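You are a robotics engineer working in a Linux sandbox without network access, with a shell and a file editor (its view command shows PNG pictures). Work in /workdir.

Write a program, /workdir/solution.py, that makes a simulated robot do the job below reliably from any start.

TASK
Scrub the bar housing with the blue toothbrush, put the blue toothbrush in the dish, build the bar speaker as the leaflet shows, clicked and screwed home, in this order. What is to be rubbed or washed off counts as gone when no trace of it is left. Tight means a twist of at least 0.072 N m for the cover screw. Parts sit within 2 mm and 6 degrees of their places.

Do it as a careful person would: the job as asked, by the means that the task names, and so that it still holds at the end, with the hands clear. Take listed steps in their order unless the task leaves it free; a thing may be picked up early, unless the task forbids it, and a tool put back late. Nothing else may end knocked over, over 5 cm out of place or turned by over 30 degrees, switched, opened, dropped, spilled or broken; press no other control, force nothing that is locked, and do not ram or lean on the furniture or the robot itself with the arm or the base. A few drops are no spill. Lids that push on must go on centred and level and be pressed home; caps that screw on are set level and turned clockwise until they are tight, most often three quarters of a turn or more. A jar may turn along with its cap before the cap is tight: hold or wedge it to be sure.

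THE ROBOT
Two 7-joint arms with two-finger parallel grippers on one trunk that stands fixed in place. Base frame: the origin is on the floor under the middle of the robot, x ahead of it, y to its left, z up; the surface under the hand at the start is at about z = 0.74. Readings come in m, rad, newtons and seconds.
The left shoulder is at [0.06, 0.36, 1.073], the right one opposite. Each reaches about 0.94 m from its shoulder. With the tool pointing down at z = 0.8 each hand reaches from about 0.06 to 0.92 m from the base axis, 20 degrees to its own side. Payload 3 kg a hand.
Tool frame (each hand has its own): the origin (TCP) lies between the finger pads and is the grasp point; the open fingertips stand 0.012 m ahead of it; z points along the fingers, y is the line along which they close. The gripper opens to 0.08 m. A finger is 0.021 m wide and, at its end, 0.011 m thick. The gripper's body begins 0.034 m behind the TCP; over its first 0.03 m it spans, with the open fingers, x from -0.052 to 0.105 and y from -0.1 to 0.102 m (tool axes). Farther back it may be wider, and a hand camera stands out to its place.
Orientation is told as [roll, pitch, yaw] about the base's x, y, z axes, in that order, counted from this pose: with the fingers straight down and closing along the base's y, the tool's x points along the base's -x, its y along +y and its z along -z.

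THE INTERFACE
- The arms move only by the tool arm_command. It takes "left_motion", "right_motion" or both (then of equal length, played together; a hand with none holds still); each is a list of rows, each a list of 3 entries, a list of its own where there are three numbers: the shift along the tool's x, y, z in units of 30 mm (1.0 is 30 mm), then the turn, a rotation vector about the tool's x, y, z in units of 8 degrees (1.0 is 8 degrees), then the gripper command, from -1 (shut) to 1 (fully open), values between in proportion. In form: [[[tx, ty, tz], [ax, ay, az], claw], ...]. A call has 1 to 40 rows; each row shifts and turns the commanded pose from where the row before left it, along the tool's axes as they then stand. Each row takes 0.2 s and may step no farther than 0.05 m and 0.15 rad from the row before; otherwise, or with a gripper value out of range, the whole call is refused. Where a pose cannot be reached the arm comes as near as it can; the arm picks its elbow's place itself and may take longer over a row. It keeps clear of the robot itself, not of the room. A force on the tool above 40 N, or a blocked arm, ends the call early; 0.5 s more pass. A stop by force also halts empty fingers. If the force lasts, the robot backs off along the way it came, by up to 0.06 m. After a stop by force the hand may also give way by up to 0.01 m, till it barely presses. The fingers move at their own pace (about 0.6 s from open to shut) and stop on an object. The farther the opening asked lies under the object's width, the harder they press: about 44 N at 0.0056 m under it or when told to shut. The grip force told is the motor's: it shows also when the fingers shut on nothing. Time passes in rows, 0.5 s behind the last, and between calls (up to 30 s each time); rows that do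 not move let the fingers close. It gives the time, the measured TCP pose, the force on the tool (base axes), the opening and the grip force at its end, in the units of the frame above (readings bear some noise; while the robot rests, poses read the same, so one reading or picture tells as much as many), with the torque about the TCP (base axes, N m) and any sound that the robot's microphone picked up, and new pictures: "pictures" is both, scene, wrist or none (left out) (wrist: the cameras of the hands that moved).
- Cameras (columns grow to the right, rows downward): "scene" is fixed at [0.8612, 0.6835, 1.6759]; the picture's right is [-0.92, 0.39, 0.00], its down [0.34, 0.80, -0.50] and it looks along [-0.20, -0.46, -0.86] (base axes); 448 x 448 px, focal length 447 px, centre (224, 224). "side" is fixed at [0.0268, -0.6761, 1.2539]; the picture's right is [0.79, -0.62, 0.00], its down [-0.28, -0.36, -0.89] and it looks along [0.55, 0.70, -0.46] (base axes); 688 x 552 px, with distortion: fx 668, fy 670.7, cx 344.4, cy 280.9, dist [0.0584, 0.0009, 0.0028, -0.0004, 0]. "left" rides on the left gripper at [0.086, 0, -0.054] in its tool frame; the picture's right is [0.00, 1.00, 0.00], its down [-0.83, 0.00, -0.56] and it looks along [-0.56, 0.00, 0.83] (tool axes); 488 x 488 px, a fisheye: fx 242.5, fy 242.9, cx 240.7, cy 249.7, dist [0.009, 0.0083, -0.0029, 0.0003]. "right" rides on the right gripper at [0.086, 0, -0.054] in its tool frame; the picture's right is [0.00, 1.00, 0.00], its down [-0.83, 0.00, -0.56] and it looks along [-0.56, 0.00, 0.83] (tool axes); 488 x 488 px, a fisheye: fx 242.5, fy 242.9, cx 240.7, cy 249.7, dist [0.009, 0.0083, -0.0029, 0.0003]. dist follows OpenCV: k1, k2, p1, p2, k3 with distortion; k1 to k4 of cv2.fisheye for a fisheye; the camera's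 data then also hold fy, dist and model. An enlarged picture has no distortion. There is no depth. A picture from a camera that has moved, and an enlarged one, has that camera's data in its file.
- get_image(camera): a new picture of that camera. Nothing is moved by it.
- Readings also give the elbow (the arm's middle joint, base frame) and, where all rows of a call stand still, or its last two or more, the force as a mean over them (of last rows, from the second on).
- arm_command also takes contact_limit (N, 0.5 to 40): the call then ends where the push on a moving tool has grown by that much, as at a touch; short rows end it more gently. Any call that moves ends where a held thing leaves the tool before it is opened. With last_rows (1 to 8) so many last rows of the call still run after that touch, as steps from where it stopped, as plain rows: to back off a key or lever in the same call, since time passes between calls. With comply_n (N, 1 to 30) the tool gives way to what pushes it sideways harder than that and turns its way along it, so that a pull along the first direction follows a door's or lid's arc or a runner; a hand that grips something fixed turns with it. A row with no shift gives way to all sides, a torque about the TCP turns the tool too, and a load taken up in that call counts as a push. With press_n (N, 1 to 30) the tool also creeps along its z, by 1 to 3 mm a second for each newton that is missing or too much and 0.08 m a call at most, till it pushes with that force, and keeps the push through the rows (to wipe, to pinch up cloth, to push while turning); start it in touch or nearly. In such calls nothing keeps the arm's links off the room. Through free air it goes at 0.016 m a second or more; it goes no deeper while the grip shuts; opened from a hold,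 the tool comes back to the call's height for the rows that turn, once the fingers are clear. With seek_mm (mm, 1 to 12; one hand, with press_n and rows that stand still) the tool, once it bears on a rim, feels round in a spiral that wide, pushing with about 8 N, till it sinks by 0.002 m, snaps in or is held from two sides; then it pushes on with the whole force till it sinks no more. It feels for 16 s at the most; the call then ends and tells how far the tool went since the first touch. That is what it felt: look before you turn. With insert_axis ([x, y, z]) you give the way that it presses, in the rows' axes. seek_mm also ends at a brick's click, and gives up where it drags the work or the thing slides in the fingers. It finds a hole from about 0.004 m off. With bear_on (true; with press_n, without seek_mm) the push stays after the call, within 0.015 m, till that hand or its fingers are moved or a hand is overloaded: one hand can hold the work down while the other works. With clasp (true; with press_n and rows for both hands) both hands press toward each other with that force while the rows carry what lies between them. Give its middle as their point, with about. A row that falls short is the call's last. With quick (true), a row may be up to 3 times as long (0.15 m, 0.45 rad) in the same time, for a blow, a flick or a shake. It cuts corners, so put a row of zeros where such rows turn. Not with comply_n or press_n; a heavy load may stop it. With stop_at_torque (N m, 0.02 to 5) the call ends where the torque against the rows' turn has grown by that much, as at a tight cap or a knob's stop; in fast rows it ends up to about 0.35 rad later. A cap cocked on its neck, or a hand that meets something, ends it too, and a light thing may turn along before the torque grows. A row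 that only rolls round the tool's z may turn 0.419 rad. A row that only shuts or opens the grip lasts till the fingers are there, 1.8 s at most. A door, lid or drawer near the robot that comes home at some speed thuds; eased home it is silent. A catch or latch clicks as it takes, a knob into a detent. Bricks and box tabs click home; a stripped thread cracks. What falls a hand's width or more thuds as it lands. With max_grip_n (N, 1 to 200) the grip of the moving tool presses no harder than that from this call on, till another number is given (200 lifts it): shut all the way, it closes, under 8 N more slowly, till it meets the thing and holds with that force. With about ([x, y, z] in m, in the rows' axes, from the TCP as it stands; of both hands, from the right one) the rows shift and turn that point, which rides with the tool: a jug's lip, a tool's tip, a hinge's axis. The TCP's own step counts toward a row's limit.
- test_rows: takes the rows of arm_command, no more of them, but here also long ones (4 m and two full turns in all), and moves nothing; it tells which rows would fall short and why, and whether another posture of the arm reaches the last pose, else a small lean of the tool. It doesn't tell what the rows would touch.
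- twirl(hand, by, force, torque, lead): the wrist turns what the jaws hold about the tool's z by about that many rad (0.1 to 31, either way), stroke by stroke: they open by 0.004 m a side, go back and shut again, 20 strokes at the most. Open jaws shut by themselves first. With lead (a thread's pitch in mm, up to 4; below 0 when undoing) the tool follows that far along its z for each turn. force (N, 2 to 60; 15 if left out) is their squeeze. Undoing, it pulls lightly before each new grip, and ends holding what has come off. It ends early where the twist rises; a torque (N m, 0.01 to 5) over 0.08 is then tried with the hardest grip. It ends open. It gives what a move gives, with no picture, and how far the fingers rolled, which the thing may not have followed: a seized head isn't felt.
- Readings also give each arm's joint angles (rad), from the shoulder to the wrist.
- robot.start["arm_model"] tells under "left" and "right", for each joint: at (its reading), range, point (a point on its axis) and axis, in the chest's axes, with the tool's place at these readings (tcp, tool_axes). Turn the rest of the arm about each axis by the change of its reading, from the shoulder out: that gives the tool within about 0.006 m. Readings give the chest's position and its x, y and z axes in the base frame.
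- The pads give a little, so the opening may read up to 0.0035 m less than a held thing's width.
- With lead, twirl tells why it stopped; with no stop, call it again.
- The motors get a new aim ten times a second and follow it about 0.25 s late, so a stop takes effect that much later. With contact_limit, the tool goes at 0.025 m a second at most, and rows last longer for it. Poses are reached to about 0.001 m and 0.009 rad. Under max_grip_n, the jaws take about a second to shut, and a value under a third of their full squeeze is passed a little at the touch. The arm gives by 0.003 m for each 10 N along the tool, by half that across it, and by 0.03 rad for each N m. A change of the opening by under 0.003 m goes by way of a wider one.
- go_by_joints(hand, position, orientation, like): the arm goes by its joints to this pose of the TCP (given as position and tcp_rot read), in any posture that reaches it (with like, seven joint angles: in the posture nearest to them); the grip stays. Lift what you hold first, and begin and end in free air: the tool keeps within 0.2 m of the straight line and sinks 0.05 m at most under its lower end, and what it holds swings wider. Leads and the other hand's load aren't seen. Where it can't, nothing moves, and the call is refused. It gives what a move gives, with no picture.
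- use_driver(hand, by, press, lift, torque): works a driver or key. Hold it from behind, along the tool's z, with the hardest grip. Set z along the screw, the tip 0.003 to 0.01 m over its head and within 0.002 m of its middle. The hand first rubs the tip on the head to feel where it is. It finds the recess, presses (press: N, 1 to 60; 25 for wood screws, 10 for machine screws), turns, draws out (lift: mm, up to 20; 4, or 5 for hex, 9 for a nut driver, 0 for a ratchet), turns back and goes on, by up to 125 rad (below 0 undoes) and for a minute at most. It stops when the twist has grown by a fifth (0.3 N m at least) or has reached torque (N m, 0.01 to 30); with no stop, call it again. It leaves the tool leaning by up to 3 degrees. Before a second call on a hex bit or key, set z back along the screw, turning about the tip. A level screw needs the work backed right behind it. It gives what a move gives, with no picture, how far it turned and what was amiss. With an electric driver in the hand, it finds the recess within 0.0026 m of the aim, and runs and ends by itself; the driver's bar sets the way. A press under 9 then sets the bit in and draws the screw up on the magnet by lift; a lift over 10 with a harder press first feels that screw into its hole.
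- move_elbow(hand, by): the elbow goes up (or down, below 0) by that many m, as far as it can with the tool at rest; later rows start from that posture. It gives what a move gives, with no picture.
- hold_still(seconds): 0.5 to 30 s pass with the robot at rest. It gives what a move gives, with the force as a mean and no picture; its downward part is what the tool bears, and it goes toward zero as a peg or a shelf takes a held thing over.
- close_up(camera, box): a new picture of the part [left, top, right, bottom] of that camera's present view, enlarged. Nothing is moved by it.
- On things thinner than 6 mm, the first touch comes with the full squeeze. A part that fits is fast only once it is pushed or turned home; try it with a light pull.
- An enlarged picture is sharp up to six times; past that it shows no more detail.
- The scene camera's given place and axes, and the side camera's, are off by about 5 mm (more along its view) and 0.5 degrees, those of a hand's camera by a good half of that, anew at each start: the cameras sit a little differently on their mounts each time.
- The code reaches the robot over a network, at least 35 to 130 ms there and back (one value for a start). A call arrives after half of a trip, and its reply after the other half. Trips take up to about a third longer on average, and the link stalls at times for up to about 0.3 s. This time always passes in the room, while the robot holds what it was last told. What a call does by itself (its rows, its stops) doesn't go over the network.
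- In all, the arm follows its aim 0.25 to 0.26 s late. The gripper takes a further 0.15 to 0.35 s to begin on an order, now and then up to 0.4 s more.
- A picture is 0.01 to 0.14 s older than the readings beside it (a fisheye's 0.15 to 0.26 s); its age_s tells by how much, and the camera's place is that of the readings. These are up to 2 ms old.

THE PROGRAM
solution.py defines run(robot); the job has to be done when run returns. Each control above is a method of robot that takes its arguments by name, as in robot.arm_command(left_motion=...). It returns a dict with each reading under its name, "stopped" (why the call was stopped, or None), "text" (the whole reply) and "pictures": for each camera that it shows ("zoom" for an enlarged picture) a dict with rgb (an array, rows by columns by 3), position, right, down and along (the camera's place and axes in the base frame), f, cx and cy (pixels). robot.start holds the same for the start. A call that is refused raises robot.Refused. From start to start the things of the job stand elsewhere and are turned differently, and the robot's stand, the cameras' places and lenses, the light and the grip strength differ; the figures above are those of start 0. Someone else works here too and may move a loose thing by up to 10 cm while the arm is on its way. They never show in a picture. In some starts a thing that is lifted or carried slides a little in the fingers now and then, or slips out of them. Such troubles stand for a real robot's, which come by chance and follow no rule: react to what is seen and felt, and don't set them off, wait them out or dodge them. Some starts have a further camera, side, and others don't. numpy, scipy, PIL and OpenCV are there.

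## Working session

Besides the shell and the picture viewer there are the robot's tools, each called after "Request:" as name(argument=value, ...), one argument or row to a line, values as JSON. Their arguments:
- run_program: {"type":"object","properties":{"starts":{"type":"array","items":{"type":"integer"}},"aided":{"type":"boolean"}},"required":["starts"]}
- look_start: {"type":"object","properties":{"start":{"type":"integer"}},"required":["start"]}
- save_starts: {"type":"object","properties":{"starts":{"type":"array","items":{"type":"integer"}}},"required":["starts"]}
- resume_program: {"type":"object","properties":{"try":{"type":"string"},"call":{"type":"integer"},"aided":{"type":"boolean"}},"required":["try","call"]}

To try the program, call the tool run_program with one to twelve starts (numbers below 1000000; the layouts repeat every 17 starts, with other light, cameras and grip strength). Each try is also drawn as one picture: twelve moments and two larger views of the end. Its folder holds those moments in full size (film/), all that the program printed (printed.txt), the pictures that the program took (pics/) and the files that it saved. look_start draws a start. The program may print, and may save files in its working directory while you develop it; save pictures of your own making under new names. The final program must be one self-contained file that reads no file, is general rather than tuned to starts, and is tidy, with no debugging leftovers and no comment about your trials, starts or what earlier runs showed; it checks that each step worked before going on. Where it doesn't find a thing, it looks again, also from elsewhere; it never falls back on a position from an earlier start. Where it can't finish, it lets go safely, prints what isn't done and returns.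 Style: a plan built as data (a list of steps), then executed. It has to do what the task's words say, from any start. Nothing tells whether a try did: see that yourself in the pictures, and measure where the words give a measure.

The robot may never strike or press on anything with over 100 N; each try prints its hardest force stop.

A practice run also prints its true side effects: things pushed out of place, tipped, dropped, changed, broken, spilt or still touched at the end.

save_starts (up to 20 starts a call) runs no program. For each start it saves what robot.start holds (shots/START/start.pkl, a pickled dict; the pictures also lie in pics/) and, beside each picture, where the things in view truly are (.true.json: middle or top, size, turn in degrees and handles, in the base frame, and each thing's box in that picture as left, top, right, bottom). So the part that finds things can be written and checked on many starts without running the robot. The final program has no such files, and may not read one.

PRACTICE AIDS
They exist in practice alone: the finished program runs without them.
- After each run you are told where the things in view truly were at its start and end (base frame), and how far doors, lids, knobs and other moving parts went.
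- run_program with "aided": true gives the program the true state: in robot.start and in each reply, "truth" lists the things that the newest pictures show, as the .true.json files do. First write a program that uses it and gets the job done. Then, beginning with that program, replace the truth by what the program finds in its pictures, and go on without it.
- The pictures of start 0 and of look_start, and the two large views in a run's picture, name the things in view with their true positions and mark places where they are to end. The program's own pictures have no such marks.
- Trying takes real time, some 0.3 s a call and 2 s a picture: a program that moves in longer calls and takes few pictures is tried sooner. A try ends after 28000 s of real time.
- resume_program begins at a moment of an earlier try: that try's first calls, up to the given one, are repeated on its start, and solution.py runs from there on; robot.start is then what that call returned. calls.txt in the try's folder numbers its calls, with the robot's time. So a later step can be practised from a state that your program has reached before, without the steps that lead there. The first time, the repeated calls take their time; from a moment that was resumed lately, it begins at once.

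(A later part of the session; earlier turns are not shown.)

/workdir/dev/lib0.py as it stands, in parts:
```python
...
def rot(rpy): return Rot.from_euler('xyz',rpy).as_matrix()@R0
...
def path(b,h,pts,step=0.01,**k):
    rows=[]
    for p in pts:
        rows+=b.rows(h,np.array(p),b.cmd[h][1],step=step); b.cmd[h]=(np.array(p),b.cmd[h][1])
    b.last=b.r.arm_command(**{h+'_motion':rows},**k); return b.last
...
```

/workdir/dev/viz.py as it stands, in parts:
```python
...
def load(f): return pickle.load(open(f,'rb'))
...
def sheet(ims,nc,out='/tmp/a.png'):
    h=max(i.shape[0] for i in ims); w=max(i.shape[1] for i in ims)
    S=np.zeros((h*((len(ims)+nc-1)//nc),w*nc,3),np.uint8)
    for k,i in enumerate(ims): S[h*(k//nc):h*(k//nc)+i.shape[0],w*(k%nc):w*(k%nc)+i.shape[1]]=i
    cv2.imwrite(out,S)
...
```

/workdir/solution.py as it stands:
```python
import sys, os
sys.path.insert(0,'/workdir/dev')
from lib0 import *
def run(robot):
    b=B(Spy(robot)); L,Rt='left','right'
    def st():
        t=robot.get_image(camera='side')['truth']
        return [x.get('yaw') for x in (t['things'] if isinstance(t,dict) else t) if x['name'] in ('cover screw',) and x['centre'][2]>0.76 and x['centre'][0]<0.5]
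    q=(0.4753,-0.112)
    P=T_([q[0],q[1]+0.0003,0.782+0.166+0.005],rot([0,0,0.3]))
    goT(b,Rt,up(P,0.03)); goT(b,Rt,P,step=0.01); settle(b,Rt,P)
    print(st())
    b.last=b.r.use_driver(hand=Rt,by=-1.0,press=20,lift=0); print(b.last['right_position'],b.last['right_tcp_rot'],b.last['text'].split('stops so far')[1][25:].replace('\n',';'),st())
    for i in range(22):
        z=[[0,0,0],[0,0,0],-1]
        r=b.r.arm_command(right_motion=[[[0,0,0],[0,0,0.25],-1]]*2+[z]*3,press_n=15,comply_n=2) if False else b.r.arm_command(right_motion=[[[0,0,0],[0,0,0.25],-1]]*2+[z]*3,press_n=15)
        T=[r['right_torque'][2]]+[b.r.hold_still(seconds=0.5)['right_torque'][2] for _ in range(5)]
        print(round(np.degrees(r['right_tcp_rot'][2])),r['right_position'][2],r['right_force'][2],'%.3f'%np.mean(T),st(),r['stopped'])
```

```bash
cd /workdir; cat dev/mosaic.py; cat dev/sh.py; cat dev/mont.py; ls runs/008_start0 runs/008_start0/pics | head -60; ls shots/0 shots/0/pics; cat runs/008_start0/solution.py 2>/dev/null | head -50
```

```text
import sys,glob; sys.path.insert(0,'/workdir/dev')
from lib0 import *
def mosaic(s,xr,yr,res,z=0.748):
    d=glob.glob(f'/workdir/runs/00[89]_start{s}')[0]
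    pics=[pickle.load(open(f'{d}/s{k}.pkl','rb')) for k in range(10)]
    H=pics[0]['H']
    xs=np.arange(xr[0],xr[1],res); ys=np.arange(yr[0],yr[1],res)
    X,Y=np.meshgrid(xs,ys,indexing='ij'); P=np.c_[X.ravel()+H[0],Y.ravel()+H[1],np.full(X.size,z)]
    out=np.zeros(X.shape+(3,),np.uint8); best=np.full(X.shape,1e9)
    for p in pics:
        uv=project(p,P).reshape(X.shape+(2,)).astype(np.float32)
        im=cv2.remap(p['rgb'],uv[...,0],uv[...,1],cv2.INTER_LINEAR)
        dd=np.abs(uv-244).max(-1); m=(dd<243)&(dd<best); out[m]=im[m]; best[m]=dd[m]
    return out
if __name__=='__main__':
    for name,ss in (('a',range(0,9)),('b',range(9,17))):
        ims=[]
        for s in ss:
            m=mosaic(s,(-0.13,0.37),(-0.62,-0.12),0.001)[...,::-1].copy(); cv2.putText(m,str(s),(5,25),0,0.9,(0,255,255),2); ims.append(m)
        while len(ims)<9: ims.append(ims[0]*0)
        cv2.imwrite(f'/tmp/{name}.png',np.vstack([np.hstack(ims[i:i+3]) for i in (0,3,6)]))
import sys; sys.path.insert(0,'/workdir/dev')
from viz import *
px=int(sys.argv[2]) if len(sys.argv)>2 else 400
fs=sorted(glob.glob(sys.argv[1]))
ims=[cv2.resize((255*(load(n)['rgb'][...,::-1]/255.)**0.7).astype(np.uint8),(px,px),interpolation=cv2.INTER_AREA) for n in fs]
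for i,f in zip(ims,fs): cv2.putText(i,f[-22:-4],(2,12),0,0.45,(0,255,255))
sheet(ims,min(len(ims),1600//px if len(ims)!=6 else 3))
import sys,glob
from PIL import Image
out=sys.argv[1]; nc=int(sys.argv[2]); fs=sys.argv[3:]
ims=[Image.open(f) for f in fs]
w=max(i.width for i in ims); h=max(i.height for i in ims)
im=Image.new('RGB',(w*nc,h*((len(ims)+nc-1)//nc)))
for k,p in enumerate(ims): im.paste(p,(w*(k%nc),h*(k//nc)))
im.save(out)
runs/008_start0:
calls.txt
film
film.png
pics
printed.txt
s0.pkl
s1.pkl
s2.pkl
s3.pkl
s4.pkl
s5.pkl
s6.pkl
s7.pkl
s8.pkl
s9.pkl
solution.py

runs/008_start0/pics:
000_left.json
000_left.png
000_right.json
000_right.png
000_scene.json
000_scene.png
000_side.json
000_side.png
005_left.json
005_left.png
006_zoom.json
006_zoom.png
007_zoom.json
007_zoom.png
011_left.json
011_left.png
012_zoom.json
012_zoom.png
013_zoom.json
013_zoom.png
016_left.json
016_left.png
017_zoom.json
017_zoom.png
018_zoom.json
018_zoom.png
023_right.json
023_right.png
024_zoom.json
024_zoom.png
025_zoom.json
025_zoom.png
029_right.json
029_right.png
030_zoom.json
030_zoom.png
031_zoom.json
031_zoom.png
shots/0:
pics
start.pkl

shots/0/pics:
000_left.json
000_left.png
000_left.true.json
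000_right.json
000_right.png
000_right.true.json
000_scene.json
000_scene.png
000_scene.true.json
000_side.json
000_side.png
000_side.true.json
import sys, os
sys.path.insert(0,'/workdir/dev')
from lib0 import *
def run(robot):
    b=B(robot)
    H=np.array([t for t in robot.start['truth'] if t['name']=='bar housing'][0]['centre']); H[2]=0.74
    k=0
    b.go('right',[0.45,-0.4,1.07])
    for h,ys in (('left',(0.44,0.2,0.0)),('right',(-0.22,-0.46))):
        for y in ys:
            p,R=view_pose(H+[0.07,y,0],0.35,0.45,0); p[0]=H[0]+0.14; p[2]=1.0
            b.go(h,p,R); robot.hold_still(seconds=0.8)
            cam=robot.get_image(camera=h)['pictures'][h]
            for x in (0.0,0.26):
                z=zoom_at(robot,h,cam,H+[x,y,0],95); z['H']=H; pickle.dump(z,open(f's{k}.pkl','wb')); k+=1
        b.go(h,[0.45,0.4 if h=='left' else -0.4,1.07],rot([0,0,0]))
```

View /workdir/start0/pics/000_scene.png

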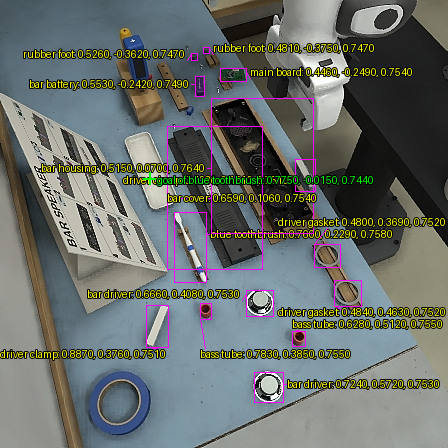

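```bash
cd /workdir/runs/008_start0; python3 ../../dev/sh.py 's?.pkl' 400; cp /tmp/a.png /tmp/b.png; cd ../008_start5; python3 ../../dev/sh.py 's?.pkl' 400
```

```text
(no output)
```

View /tmp/b.png

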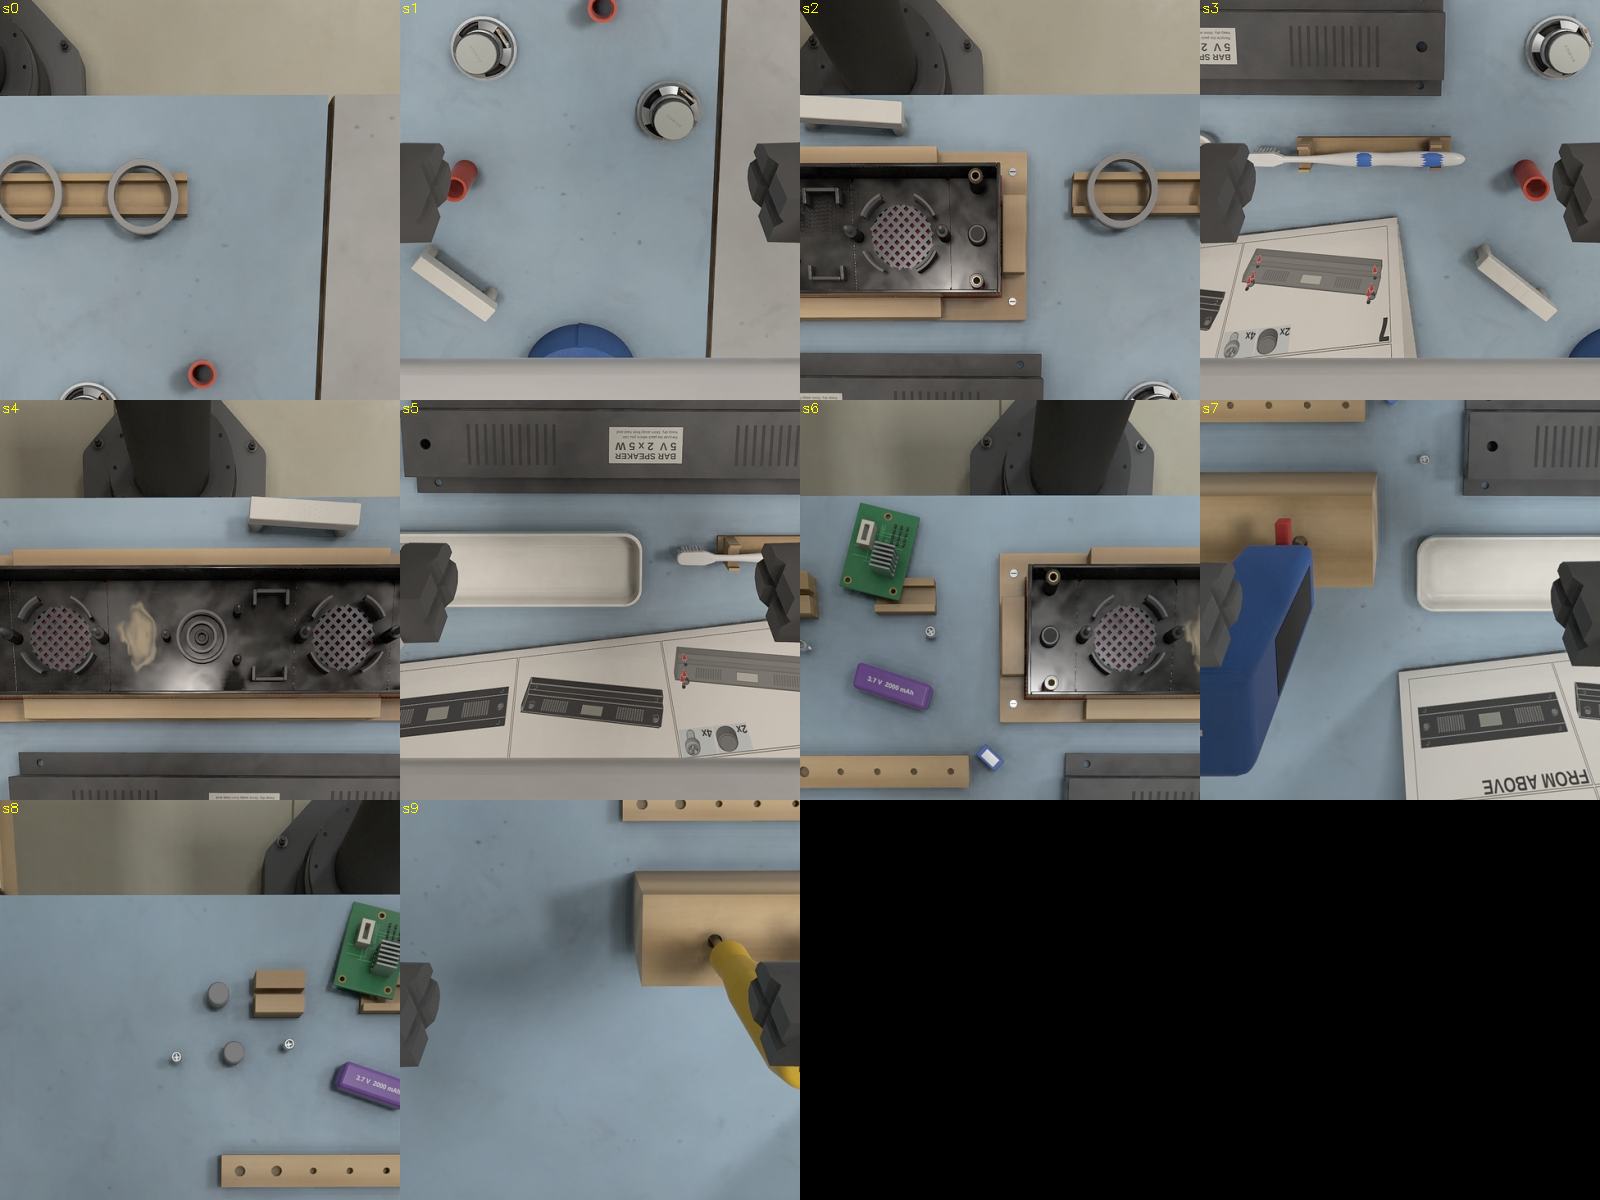

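View /tmp/a.png

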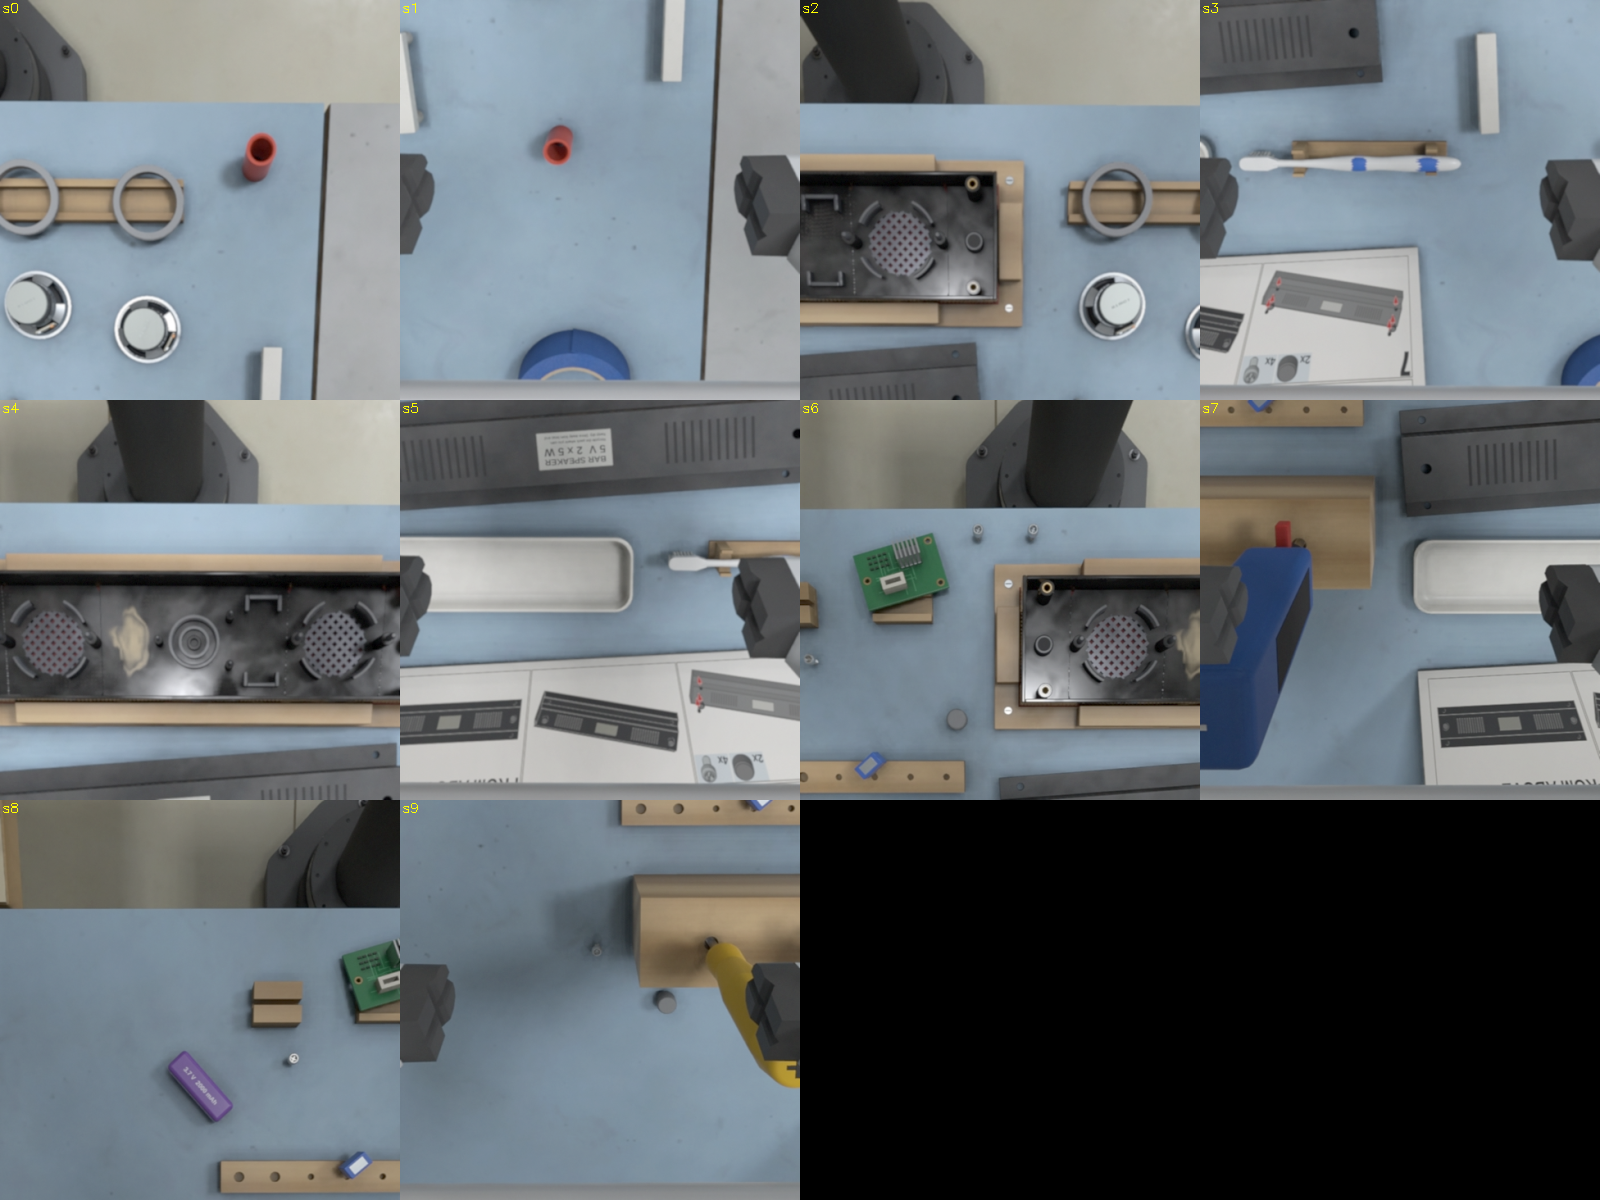

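```bash
cd /workdir; cat > /tmp/t.py <<'E'
import sys; sys.path.insert(0,'/workdir/dev')
from viz import *
for s in range(17):
    st=load(f'shots/{s}/start.pkl')
    o=[]
    for h in ('left','right'):
        p=st['pictures'][h]; R=rot(st[h+'_tcp_rot']); t=np.array(st[h+'_position'])
        o.append((np.round(R.T@(p['position']-t)*1000,1),np.round(R.T@p['along'],3),round(p['f'],1),p['rgb'].shape[:2]))
    print(s,*o[0],*o[1][:2],list(st['pictures']),st['pictures']['scene']['rgb'].shape[:2],st['pictures']['scene'].get('model'),st['pictures']['left'].get('model'))
print({k:(v if k!='rgb' else v.shape) for k,v in st['pictures']['left'].items()})
for k in (0,1):
    p=load(f'runs/008_start0/s{k}.pkl'); print({k:(v if k!='rgb' else v.shape) for k,v in p.items() if k!='truth'})
print([k for k in st]); print(st['arm_model']['left'])
E
python3 /tmp/t.py
```

```text
0 [ 86.8  -0.8 -54.2] [-0.563  0.002  0.827] 242.5 (488, 488) [ 88.    0.3 -53.4] [-0.563  0.001  0.827] ['scene', 'right', 'left', 'side'] (448, 448) None fisheye
1 [ 87.2  -0.4 -54. ] [-0.562  0.     0.827] 242.5 (488, 488) [ 87.4   1.4 -53.8] [-0.562 -0.     0.827] ['scene', 'right', 'left', 'side'] (448, 448) None fisheye
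2 [ 87.   -0.4 -53.9] [-0.562 -0.     0.827] 242.5 (488, 488) [ 87.8   1.  -53.5] [-0.562 -0.     0.827] ['scene', 'right', 'left', 'side'] (448, 448) None fisheye
3 [ 85.8   1.  -54.1] [-0.563  0.001  0.826] 242.5 (488, 488) [ 84.5   0.2 -53.4] [-0.563  0.001  0.826] ['scene', 'right', 'left', 'side'] (448, 448) None fisheye
4 [ 85.5   0.4 -54.3] [-0.563  0.     0.826] 242.5 (488, 488) [ 85.1  -0.7 -53.6] [-0.563  0.     0.826] ['scene', 'right', 'left', 'side'] (448, 448) None fisheye
5 [ 85.4  -1.  -54.1] [-0.562  0.001  0.827] 242.5 (488, 488) [ 87.1  -1.5 -53.5] [-0.562  0.001  0.827] ['scene', 'right', 'left', 'side'] (448, 448) None fisheye
6 [ 86.4   0.7 -54.1] [-0.562 -0.001  0.827] 242.5 (488, 488) [ 85.4   0.7 -53.7] [-0.562 -0.     0.827] ['scene', 'right', 'left', 'side'] (448, 448) None fisheye
7 [ 85.5   0.8 -54.5] [-0.562 -0.001  0.827] 242.5 (488, 488) [ 84.4  -0.4 -53.4] [-0.563 -0.001  0.827] ['scene', 'right', 'left', 'side'] (448, 448) None fisheye
8 [ 86.    0.8 -54.3] [-0.562  0.001  0.827] 242.5 (488, 488) [ 85.3   0.  -53.7] [-0.562  0.001  0.827] ['scene', 'right', 'left', 'side'] (448, 448) None fisheye
9 [ 86.8  -1.1 -54.5] [-0.563 -0.     0.826] 242.5 (488, 488) [ 87.9   0.1 -53.3] [-0.563 -0.     0.826] ['scene', 'right', 'left', 'side'] (448, 448) None fisheye
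10 [ 87.2   0.8 -54. ] [-0.563 -0.002  0.826] 242.5 (488, 488) [ 85.6   1.8 -53.5] [-0.563 -0.001  0.826] ['scene', 'right', 'left', 'side'] (448, 448) None fisheye
11 [ 87.    0.1 -54.2] [-0.563  0.     0.827] 242.5 (488, 488) [ 86.8   1.  -53.7] [-0.562  0.     0.827] ['scene', 'right', 'left', 'side'] (448, 448) None fisheye
12 [ 86.7   0.4 -53.9] [-0.562  0.001  0.827] 242.5 (488, 488) [ 85.8   1.4 -53.8] [-0.562  0.001  0.827] ['scene', 'right', 'left', 'side'] (448, 448) None fisheye
13 [ 87.1  -0.5 -53.8] [-0.562  0.001  0.827] 242.5 (488, 488) [ 87.8   0.7 -53.7] [-0.562  0.001  0.827] ['scene', 'right', 'left', 'side'] (448, 448) None fisheye
14 [ 87.1   0.6 -54.1] [-0.563  0.     0.826] 242.5 (488, 488) [ 85.7   1.9 -53.5] [-0.563  0.     0.826] ['scene', 'right', 'left', 'side'] (448, 448) None fisheye
15 [ 86.9  -0.6 -54.4] [-0.563  0.     0.826] 242.5 (488, 488) [ 87.6   0.4 -53.7] [-0.563  0.     0.826] ['scene', 'right', 'left', 'side'] (448, 448) None fisheye
16 [ 85.5   0.5 -54. ] [-0.562 -0.     0.827] 242.5 (488, 488) [ 84.7  -0.7 -53.6] [-0.562 -0.     0.827] ['scene', 'right', 'left', 'side'] (448, 448) None fisheye
{'position': array([0.4912, 0.255 , 1.1226]), 'right': array([-0.0002,  1.    , -0.0003]), 'down': array([0.8271, 0.0004, 0.5621]), 'along': array([ 0.5621, -0.0001, -0.8271]), 'f': 242.5, 'cx': 240.7, 'cy': 249.7, 'fy': 242.9, 'dist': array([ 0.009 ,  0.0083, -0.0029,  0.0003]), 'model': 'fisheye', 'age_s': 0.208, 'rgb': (488, 488, 3)}
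{'position': array([0.598 , 0.5079, 1.0851]), 'right': array([0.0005, 1.    , 0.0001]), 'down': array([ 0.9891, -0.0006,  0.1477]), 'along': array([ 0.1477,  0.0001, -0.9891]), 'f': 465.2, 'cx': 240.1, 'cy': 484.8, 'age_s': 0.166, 'rgb': (488, 488, 3), 'H': array([0.515, 0.07 , 0.74 ])}
{'position': array([0.598 , 0.5079, 1.0851]), 'right': array([0.0005, 1.    , 0.0001]), 'down': array([ 0.9891, -0.0006,  0.1477]), 'along': array([ 0.1477,  0.0001, -0.9891]), 'f': 485.4, 'cx': 239.9, 'cy': 38.9, 'age_s': 0.169, 'rgb': (488, 488, 3), 'H': array([0.515, 0.07 , 0.74 ])}
['stopped', 'text', 'time_s', 'left_position', 'left_tcp_rot', 'left_force', 'left_torque', 'left_opening', 'left_grip_force', 'left_joint angles', 'left_elbow', 'right_position', 'right_tcp_rot', 'right_force', 'right_torque', 'right_opening', 'right_grip_force', 'right_joint angles', 'right_elbow', 'chest position', 'chest axes', 'pictures', 'arm_model']
{'at': [0.07662, -0.05655, 0.12252, 2.14257, 0.00803, 1.05523, 0.19495], 'range': [[-2.86234, 2.86234], [-1.72788, 1.72788], [-2.86234, 2.86234], [0.10472, 3.03687], [-2.86234, 2.86234], [-0.57596, 3.12414], [-3.64774, 2.07694]], 'point': [[0.06, 0.36, 0.0], [0.06, 0.36, 0.0], [0.0422, 0.3614, 0.3155], [0.1229, 0.345, 0.3201], [0.4904, 0.2717, 0.2026], [0.4904, 0.2717, 0.2026], [0.5767, 0.2547, 0.0955]], 'axis': [[0.0, 0.0, -1.0], [0.0766, 0.9971, 0.0], [0.0564, -0.0043, -0.9984], [0.1977, 0.9802, 0.0069], [-0.8535, 0.1687, 0.4931], [0.1939, 0.981, 0.0], [0.0001, 0.0, 1.0]], 'slides': [False, False, False, False, False, False, False], 'tcp': [0.5767, 0.2547, -0.0045], 'tool_axes': [[-1.0, 0.0002, 0.0001], [0.0002, 1.0, 0.0], [-0.0001, 0.0, -1.0]]}
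```

```bash
cd /workdir; for d in 010 011 020 022 024 025 026 027 028 029; do echo $d: $(ls runs/${d}_start0/*.pkl | xargs -n1 basename | sed 's/.pkl//'); done; for d in 012 013 014 015 016 017 018 019; do echo $d: $(ls runs/${d}_start0/*.pkl 2>/dev/null| xargs -r -n1 basename | sed 's/.pkl//'); done; cd runs/010_start0; python3 ../../dev/sh.py 'c_*.pkl' 320
```

```text
010: c_left00 c_left01 c_left10 c_left11 c_left20 c_left21 c_left30 c_left31 c_right00 c_right01 c_right10 c_right11 c_right20 c_right21 c_right30 c_right31 fing0 fing1 fing2 hand0 hand1 hand2 hand3 own0 own1 own2
011: bat_s bat_t bd_s bd_t br_h br_s br_t cl_s cl_t cov_s cov_t dish_t drv_s drv_t fix_s fix_t foot_s foot_t gas_s gas_t ho0 ho1 ho2 ht0 ht1 ht2 ht3 ht4 leaf leaf0 leaf1 leaf2 plug_s plug_t rail_t scr_s scr_t tool_s tool_s2 tool_t tool_t2 tool_y tube_s tube_t
020: s0 s1 s2 s3 s4 s5
022: d0a d0b d1a d1b ea eb
024: aa ab c0a c0b c1a c1b t0a t0b t1a t1b
025: v0 v1 v2 v3
026: s0 s1 s2 s3
027: f0a f0b
028: f1a f1b s0a s0b s1a s1b
029: a0 a1 a2 a3 tool_s tool_s2 tool_t tool_t2
012: leaf leaf0 leaf1 leaf2
013:
014: inhand s0 s1 s2 s3 s4
015: s0 s1 s2
016: s0 s1 v0 v1
017:
018: s0 s1 s2 v0 v1
019: s0 s1 s2 s3 s4 s5 s6 s7
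```

View /tmp/a.png

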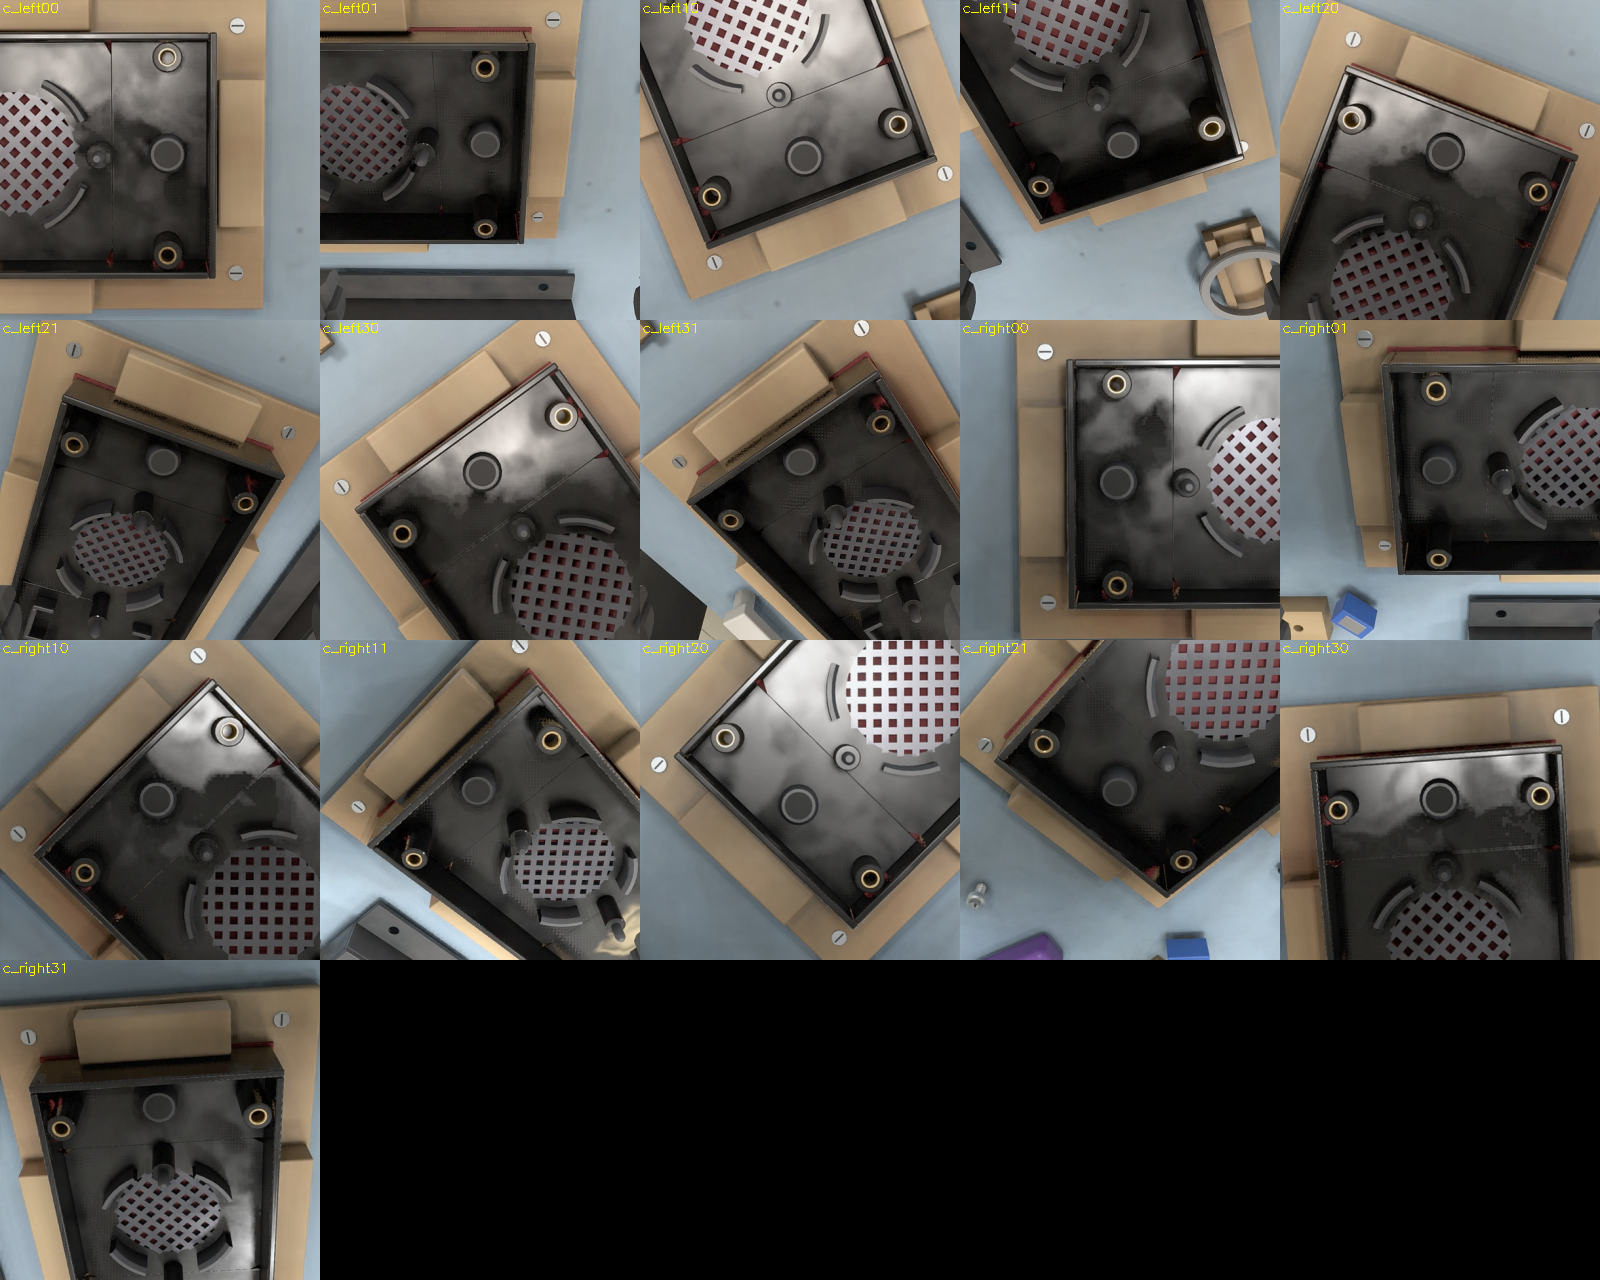

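```bash
mkdir -p /workdir/src; cd /workdir/src
cat > 1_geometry.py <<'E'
"""Scrub the bar housing, put the toothbrush in the dish, and build the bar speaker.

Every thing has a model made of convex solids. The models serve to find the things in the pictures of the hand
cameras, to measure their poses by their edges, and to keep the hands clear of them. The job is the list PLAN.
Lengths are in mm, angles in degrees and forces in N; poses are 4 x 4 matrices in the base frame.
"""
from dataclasses import dataclass, field, replace
from functools import cached_property
from itertools import product

import cv2
import numpy as np
from numpy.linalg import inv, norm
from scipy.spatial import ConvexHull
from scipy.spatial.transform import Rotation

TABLE = 740.0
UP = np.array([0.0, 0.0, 1.0])


# ---------------------------------------------------------------------------------------------------------------------
# Geometry

def frame(position=(0, 0, 0), axes=np.eye(3)):
    result = np.eye(4)
    result[:3, :3], result[:3, 3] = axes, position
    return result


def pose(x=0, y=0, z=0, roll=0, pitch=0, yaw=0):
    return frame((x, y, z), Rotation.from_euler("xyz", [roll, pitch, yaw], degrees=True).as_matrix())


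def carried(by, points):
    """Points of the frame `by`, told in its parent frame; `by` may be a stack of frames."""
    by = np.asarray(by)
    moved = np.asarray(points) @ np.swapaxes(by[..., :3, :3], -1, -2)
    return moved + (by[:3, 3] if by.ndim == 2 else by[..., None, :3, 3])


def nudged(start, change):
    """A pose shifted by change[:3] and turned about its own origin by the rotation vector change[3:]."""
    change = np.array(change, float)
    result = np.tile(start, change.shape[:-1] + (1, 1))
    result[..., :3, :3] = Rotation.from_rotvec(change[..., 3:], degrees=True).as_matrix() @ start[:3, :3]
    result[..., :3, 3] += change[..., :3]
    return result


def change_between(start, end):
    turn = Rotation.from_matrix(end[:3, :3] @ start[:3, :3].T).as_rotvec(degrees=True)
    return np.r_[end[:3, 3] - start[:3, 3], turn]


def raised(start, height):
    return frame(UP * height) @ start


def unit(vectors):
    return vectors / np.maximum(norm(vectors, axis=-1, keepdims=True), 1e-9)


def angle_between(a, b):
    return np.degrees(np.arccos(np.clip((unit(a) * unit(b)).sum(-1), -1, 1)))


def lots(count, columns=1):
    """Evenly spread numbers between 0 and 1."""
    return np.arange(count)[:, None] * np.sqrt([2, 3, 5, 7, 11, 13][:columns]) % 1


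class Solid:
    """A convex body of one colour: the hull of some points. An unlined one has no edges to look for."""

    def __init__(self, points, colour=None, lined=True):
        hull = ConvexHull(np.array(points, float))
        self.colour, self.lined = colour, lined
        self.corners = hull.points[hull.vertices]
        self.triangles, self.normals = hull.points[hull.simplices], hull.equations[:, :3]
        self.planes, face = np.unique(hull.equations.round(5) + 0.0, axis=0, return_inverse=True)
        self.edges = np.array([[*np.delete(self.triangles[i], k, axis=0), self.normals[i], self.normals[j]]
                               for i, neighbours in enumerate(hull.neighbors) for k, j in enumerate(neighbours)
                               if j > i and face[i] != face[j]])

    def at(self, where):
        return Solid(carried(where, self.corners), self.colour, self.lined)

    def gap(self, points):
        """How far the points lie outside, at least."""
        return (points @ self.planes[:, :3].T + self.planes[:, 3]).max(-1)

    def top(self, x, y):
        """The height of the upper side over these places; -inf beside the solid."""
        high, low = np.full(x.shape, np.inf), np.full(x.shape, -np.inf)
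        for a, b, c, d in self.planes:
            level = -(a * x + b * y + d) / (c if abs(c) > 1e-6 else 1e-6)
            high, low = (np.minimum(high, level), low) if c > -1e-6 else (high, np.maximum(low, level))
        return np.where(high >= low, high, -np.inf)


def circle(radius, z, at=(0, 0), span=(0, 360)):
    steps = max(2, round((span[1] - span[0]) / (10 if radius > 12 else 20)))
    angles = np.radians(np.linspace(*span, steps + 1))
    radius = radius * (1 + (angles[1] - angles[0]) ** 2 / 10)
    return np.c_[at[0] + radius * np.cos(angles), at[1] + radius * np.sin(angles), np.full(steps + 1, z)]


def oblong(half, z, at=(0, 0), corner=0):
    """The closed outline of a level rectangle, with rounded corners if `corner` gives their radius."""
    signs = [(1, 1), (-1, 1), (-1, -1), (1, -1)]
    centres = [np.add(at, np.multiply(sign, np.subtract(half, corner))) for sign in signs]
    points = np.vstack([circle(corner, z, centre, (90 * k, 90 * k + 90)) if corner else [[*centre, z]]
                        for k, centre in enumerate(centres)])
    return np.vstack([points, points[:1]])


def drum(radius, heights, colour, at=(0, 0), top_radius=None, lined=True):
    return Solid(np.vstack([circle(radius, heights[0], at), circle(top_radius or radius, heights[1], at)]),
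                 colour, lined)


def block(half, heights, colour, at=(0, 0), corner=0, lined=True):
    return Solid(np.vstack([oblong(half, z, at, corner) for z in heights]), colour, lined)


def line(points, facing=UP):
    """A line drawn on a surface."""
    return np.array([[a, b, facing, facing] for a, b in zip(points[:-1], points[1:])], float)


class Shape:
    """Solids and lines in one frame, with sample points along their edges and on their skin."""

    def __init__(self, *pieces):
        self.solids = [piece for piece in pieces if isinstance(piece, Solid)]
        self.lines = [piece for piece in pieces if not isinstance(piece, Solid)]
        self.corners = np.vstack([solid.corners for solid in self.solids])
        self.middle = (self.corners.min(0) + self.corners.max(0)) / 2
        self.radius = norm(self.corners - self.middle, axis=1).max()
        self.planes = np.vstack([solid.planes for solid in self.solids])
        self.firsts = np.cumsum([0] + [len(solid.planes) for solid in self.solids[:-1]])

    @cached_property
    def edges(self):
        """Per sample: point, direction, the normals of both sides, length, whether it is a crease, and a lot."""
        edges = np.vstack([solid.edges for solid in self.solids if solid.lined] + self.lines)
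        lengths = norm(edges[:, 1] - edges[:, 0], axis=1)
        counts = np.ceil(lengths / 1.2).astype(int)
        share = np.concatenate([(np.arange(count) + 0.5) / count for count in counts if count])
        start, end, left, right = np.repeat(edges, counts, axis=0).transpose(1, 0, 2)
        bend = angle_between(left, right)
        return (start + (end - start) * share[:, None], unit(end - start), left, right,
                np.repeat(lengths / np.maximum(counts, 1), counts), (bend > 40) | (bend < 0.01), lots(len(share))[:, 0])

    @cached_property
    def skin(self):
        """Per sample: point, normal and the number of its solid."""
        triangles = np.vstack([solid.triangles for solid in self.solids])
        areas = np.cumsum(norm(np.cross(triangles[:, 1] - triangles[:, 0], triangles[:, 2] - triangles[:, 0]), axis=1))
        lot = lots(900, 3)
        chosen = np.searchsorted(areas, lot[:, 0] * areas[-1])
        weights = np.diff(np.sort(lot[:, 1:], axis=1), prepend=0, append=1)
        points = (triangles[chosen] * weights[..., None]).sum(1)
        normals = np.vstack([solid.normals for solid in self.solids])[chosen]
        owner = np.repeat(np.arange(len(self.solids)), [len(solid.triangles) for solid in self.solids])[chosen]
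        bare = self.gap(points + 0.05 * normals) > 0
        return points[bare], normals[bare], owner[bare]

    def gap(self, points):
        return np.maximum.reduceat(points @ self.planes[:, :3].T + self.planes[:, 3], self.firsts, axis=-1).min(-1)

    def hides(self, points, eye):
        """Which of the points the shape hides from the eye."""
        rays = eye - points
        along = np.clip(((self.middle - points) * rays).sum(1) / (rays * rays).sum(1), 0, 1)
        result = norm(points + rays * along[:, None] - self.middle, axis=1) < self.radius
        if result.any():
            here = (points[result] @ self.planes[:, :3].T + self.planes[:, 3] + 0.15).astype(np.float32)
            rise = (self.planes[:, :3] @ eye + self.planes[:, 3] + 0.15).astype(np.float32) - here
            crossing = -here / np.where(rise == 0, 1e-9, rise)
            enters = np.maximum.reduceat(np.where(rise < 0, crossing, 0), self.firsts, axis=1)
            leaves = np.minimum.reduceat(np.where(rise < 0, 1, crossing), self.firsts, axis=1)
            result[result] = (np.maximum(enters, 0) < np.minimum(leaves, 1)).any(1)
        return result
E
cat > /workdir/dev/build.sh <<'E'
#!/bin/bash
# joins the source parts into dev/main.py
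cd /workdir/src; python3 - <<'P'
import glob
open('/workdir/dev/main.py','w').write('\n\n'.join(open(f).read() for f in sorted(glob.glob('[0-9]_*.py'))))
P
E
chmod +x /workdir/dev/build.sh
cd /workdir/runs/011_start0; python3 - <<'E'
import sys; sys.path.insert(0,'/workdir/dev')
from viz import *
ns='ho0 ho1 ho2 ht0 ht1 ht2 ht3 ht4 drv_s drv_t cov_s cov_t'.split()
ims=[cv2.resize((255*(load(n+'.pkl')['rgb'][...,::-1]/255.)**0.6).astype(np.uint8),(400,400),interpolation=cv2.INTER_AREA) for n in ns]
sheet(ims,4)
E
```

```text
(no output)
```

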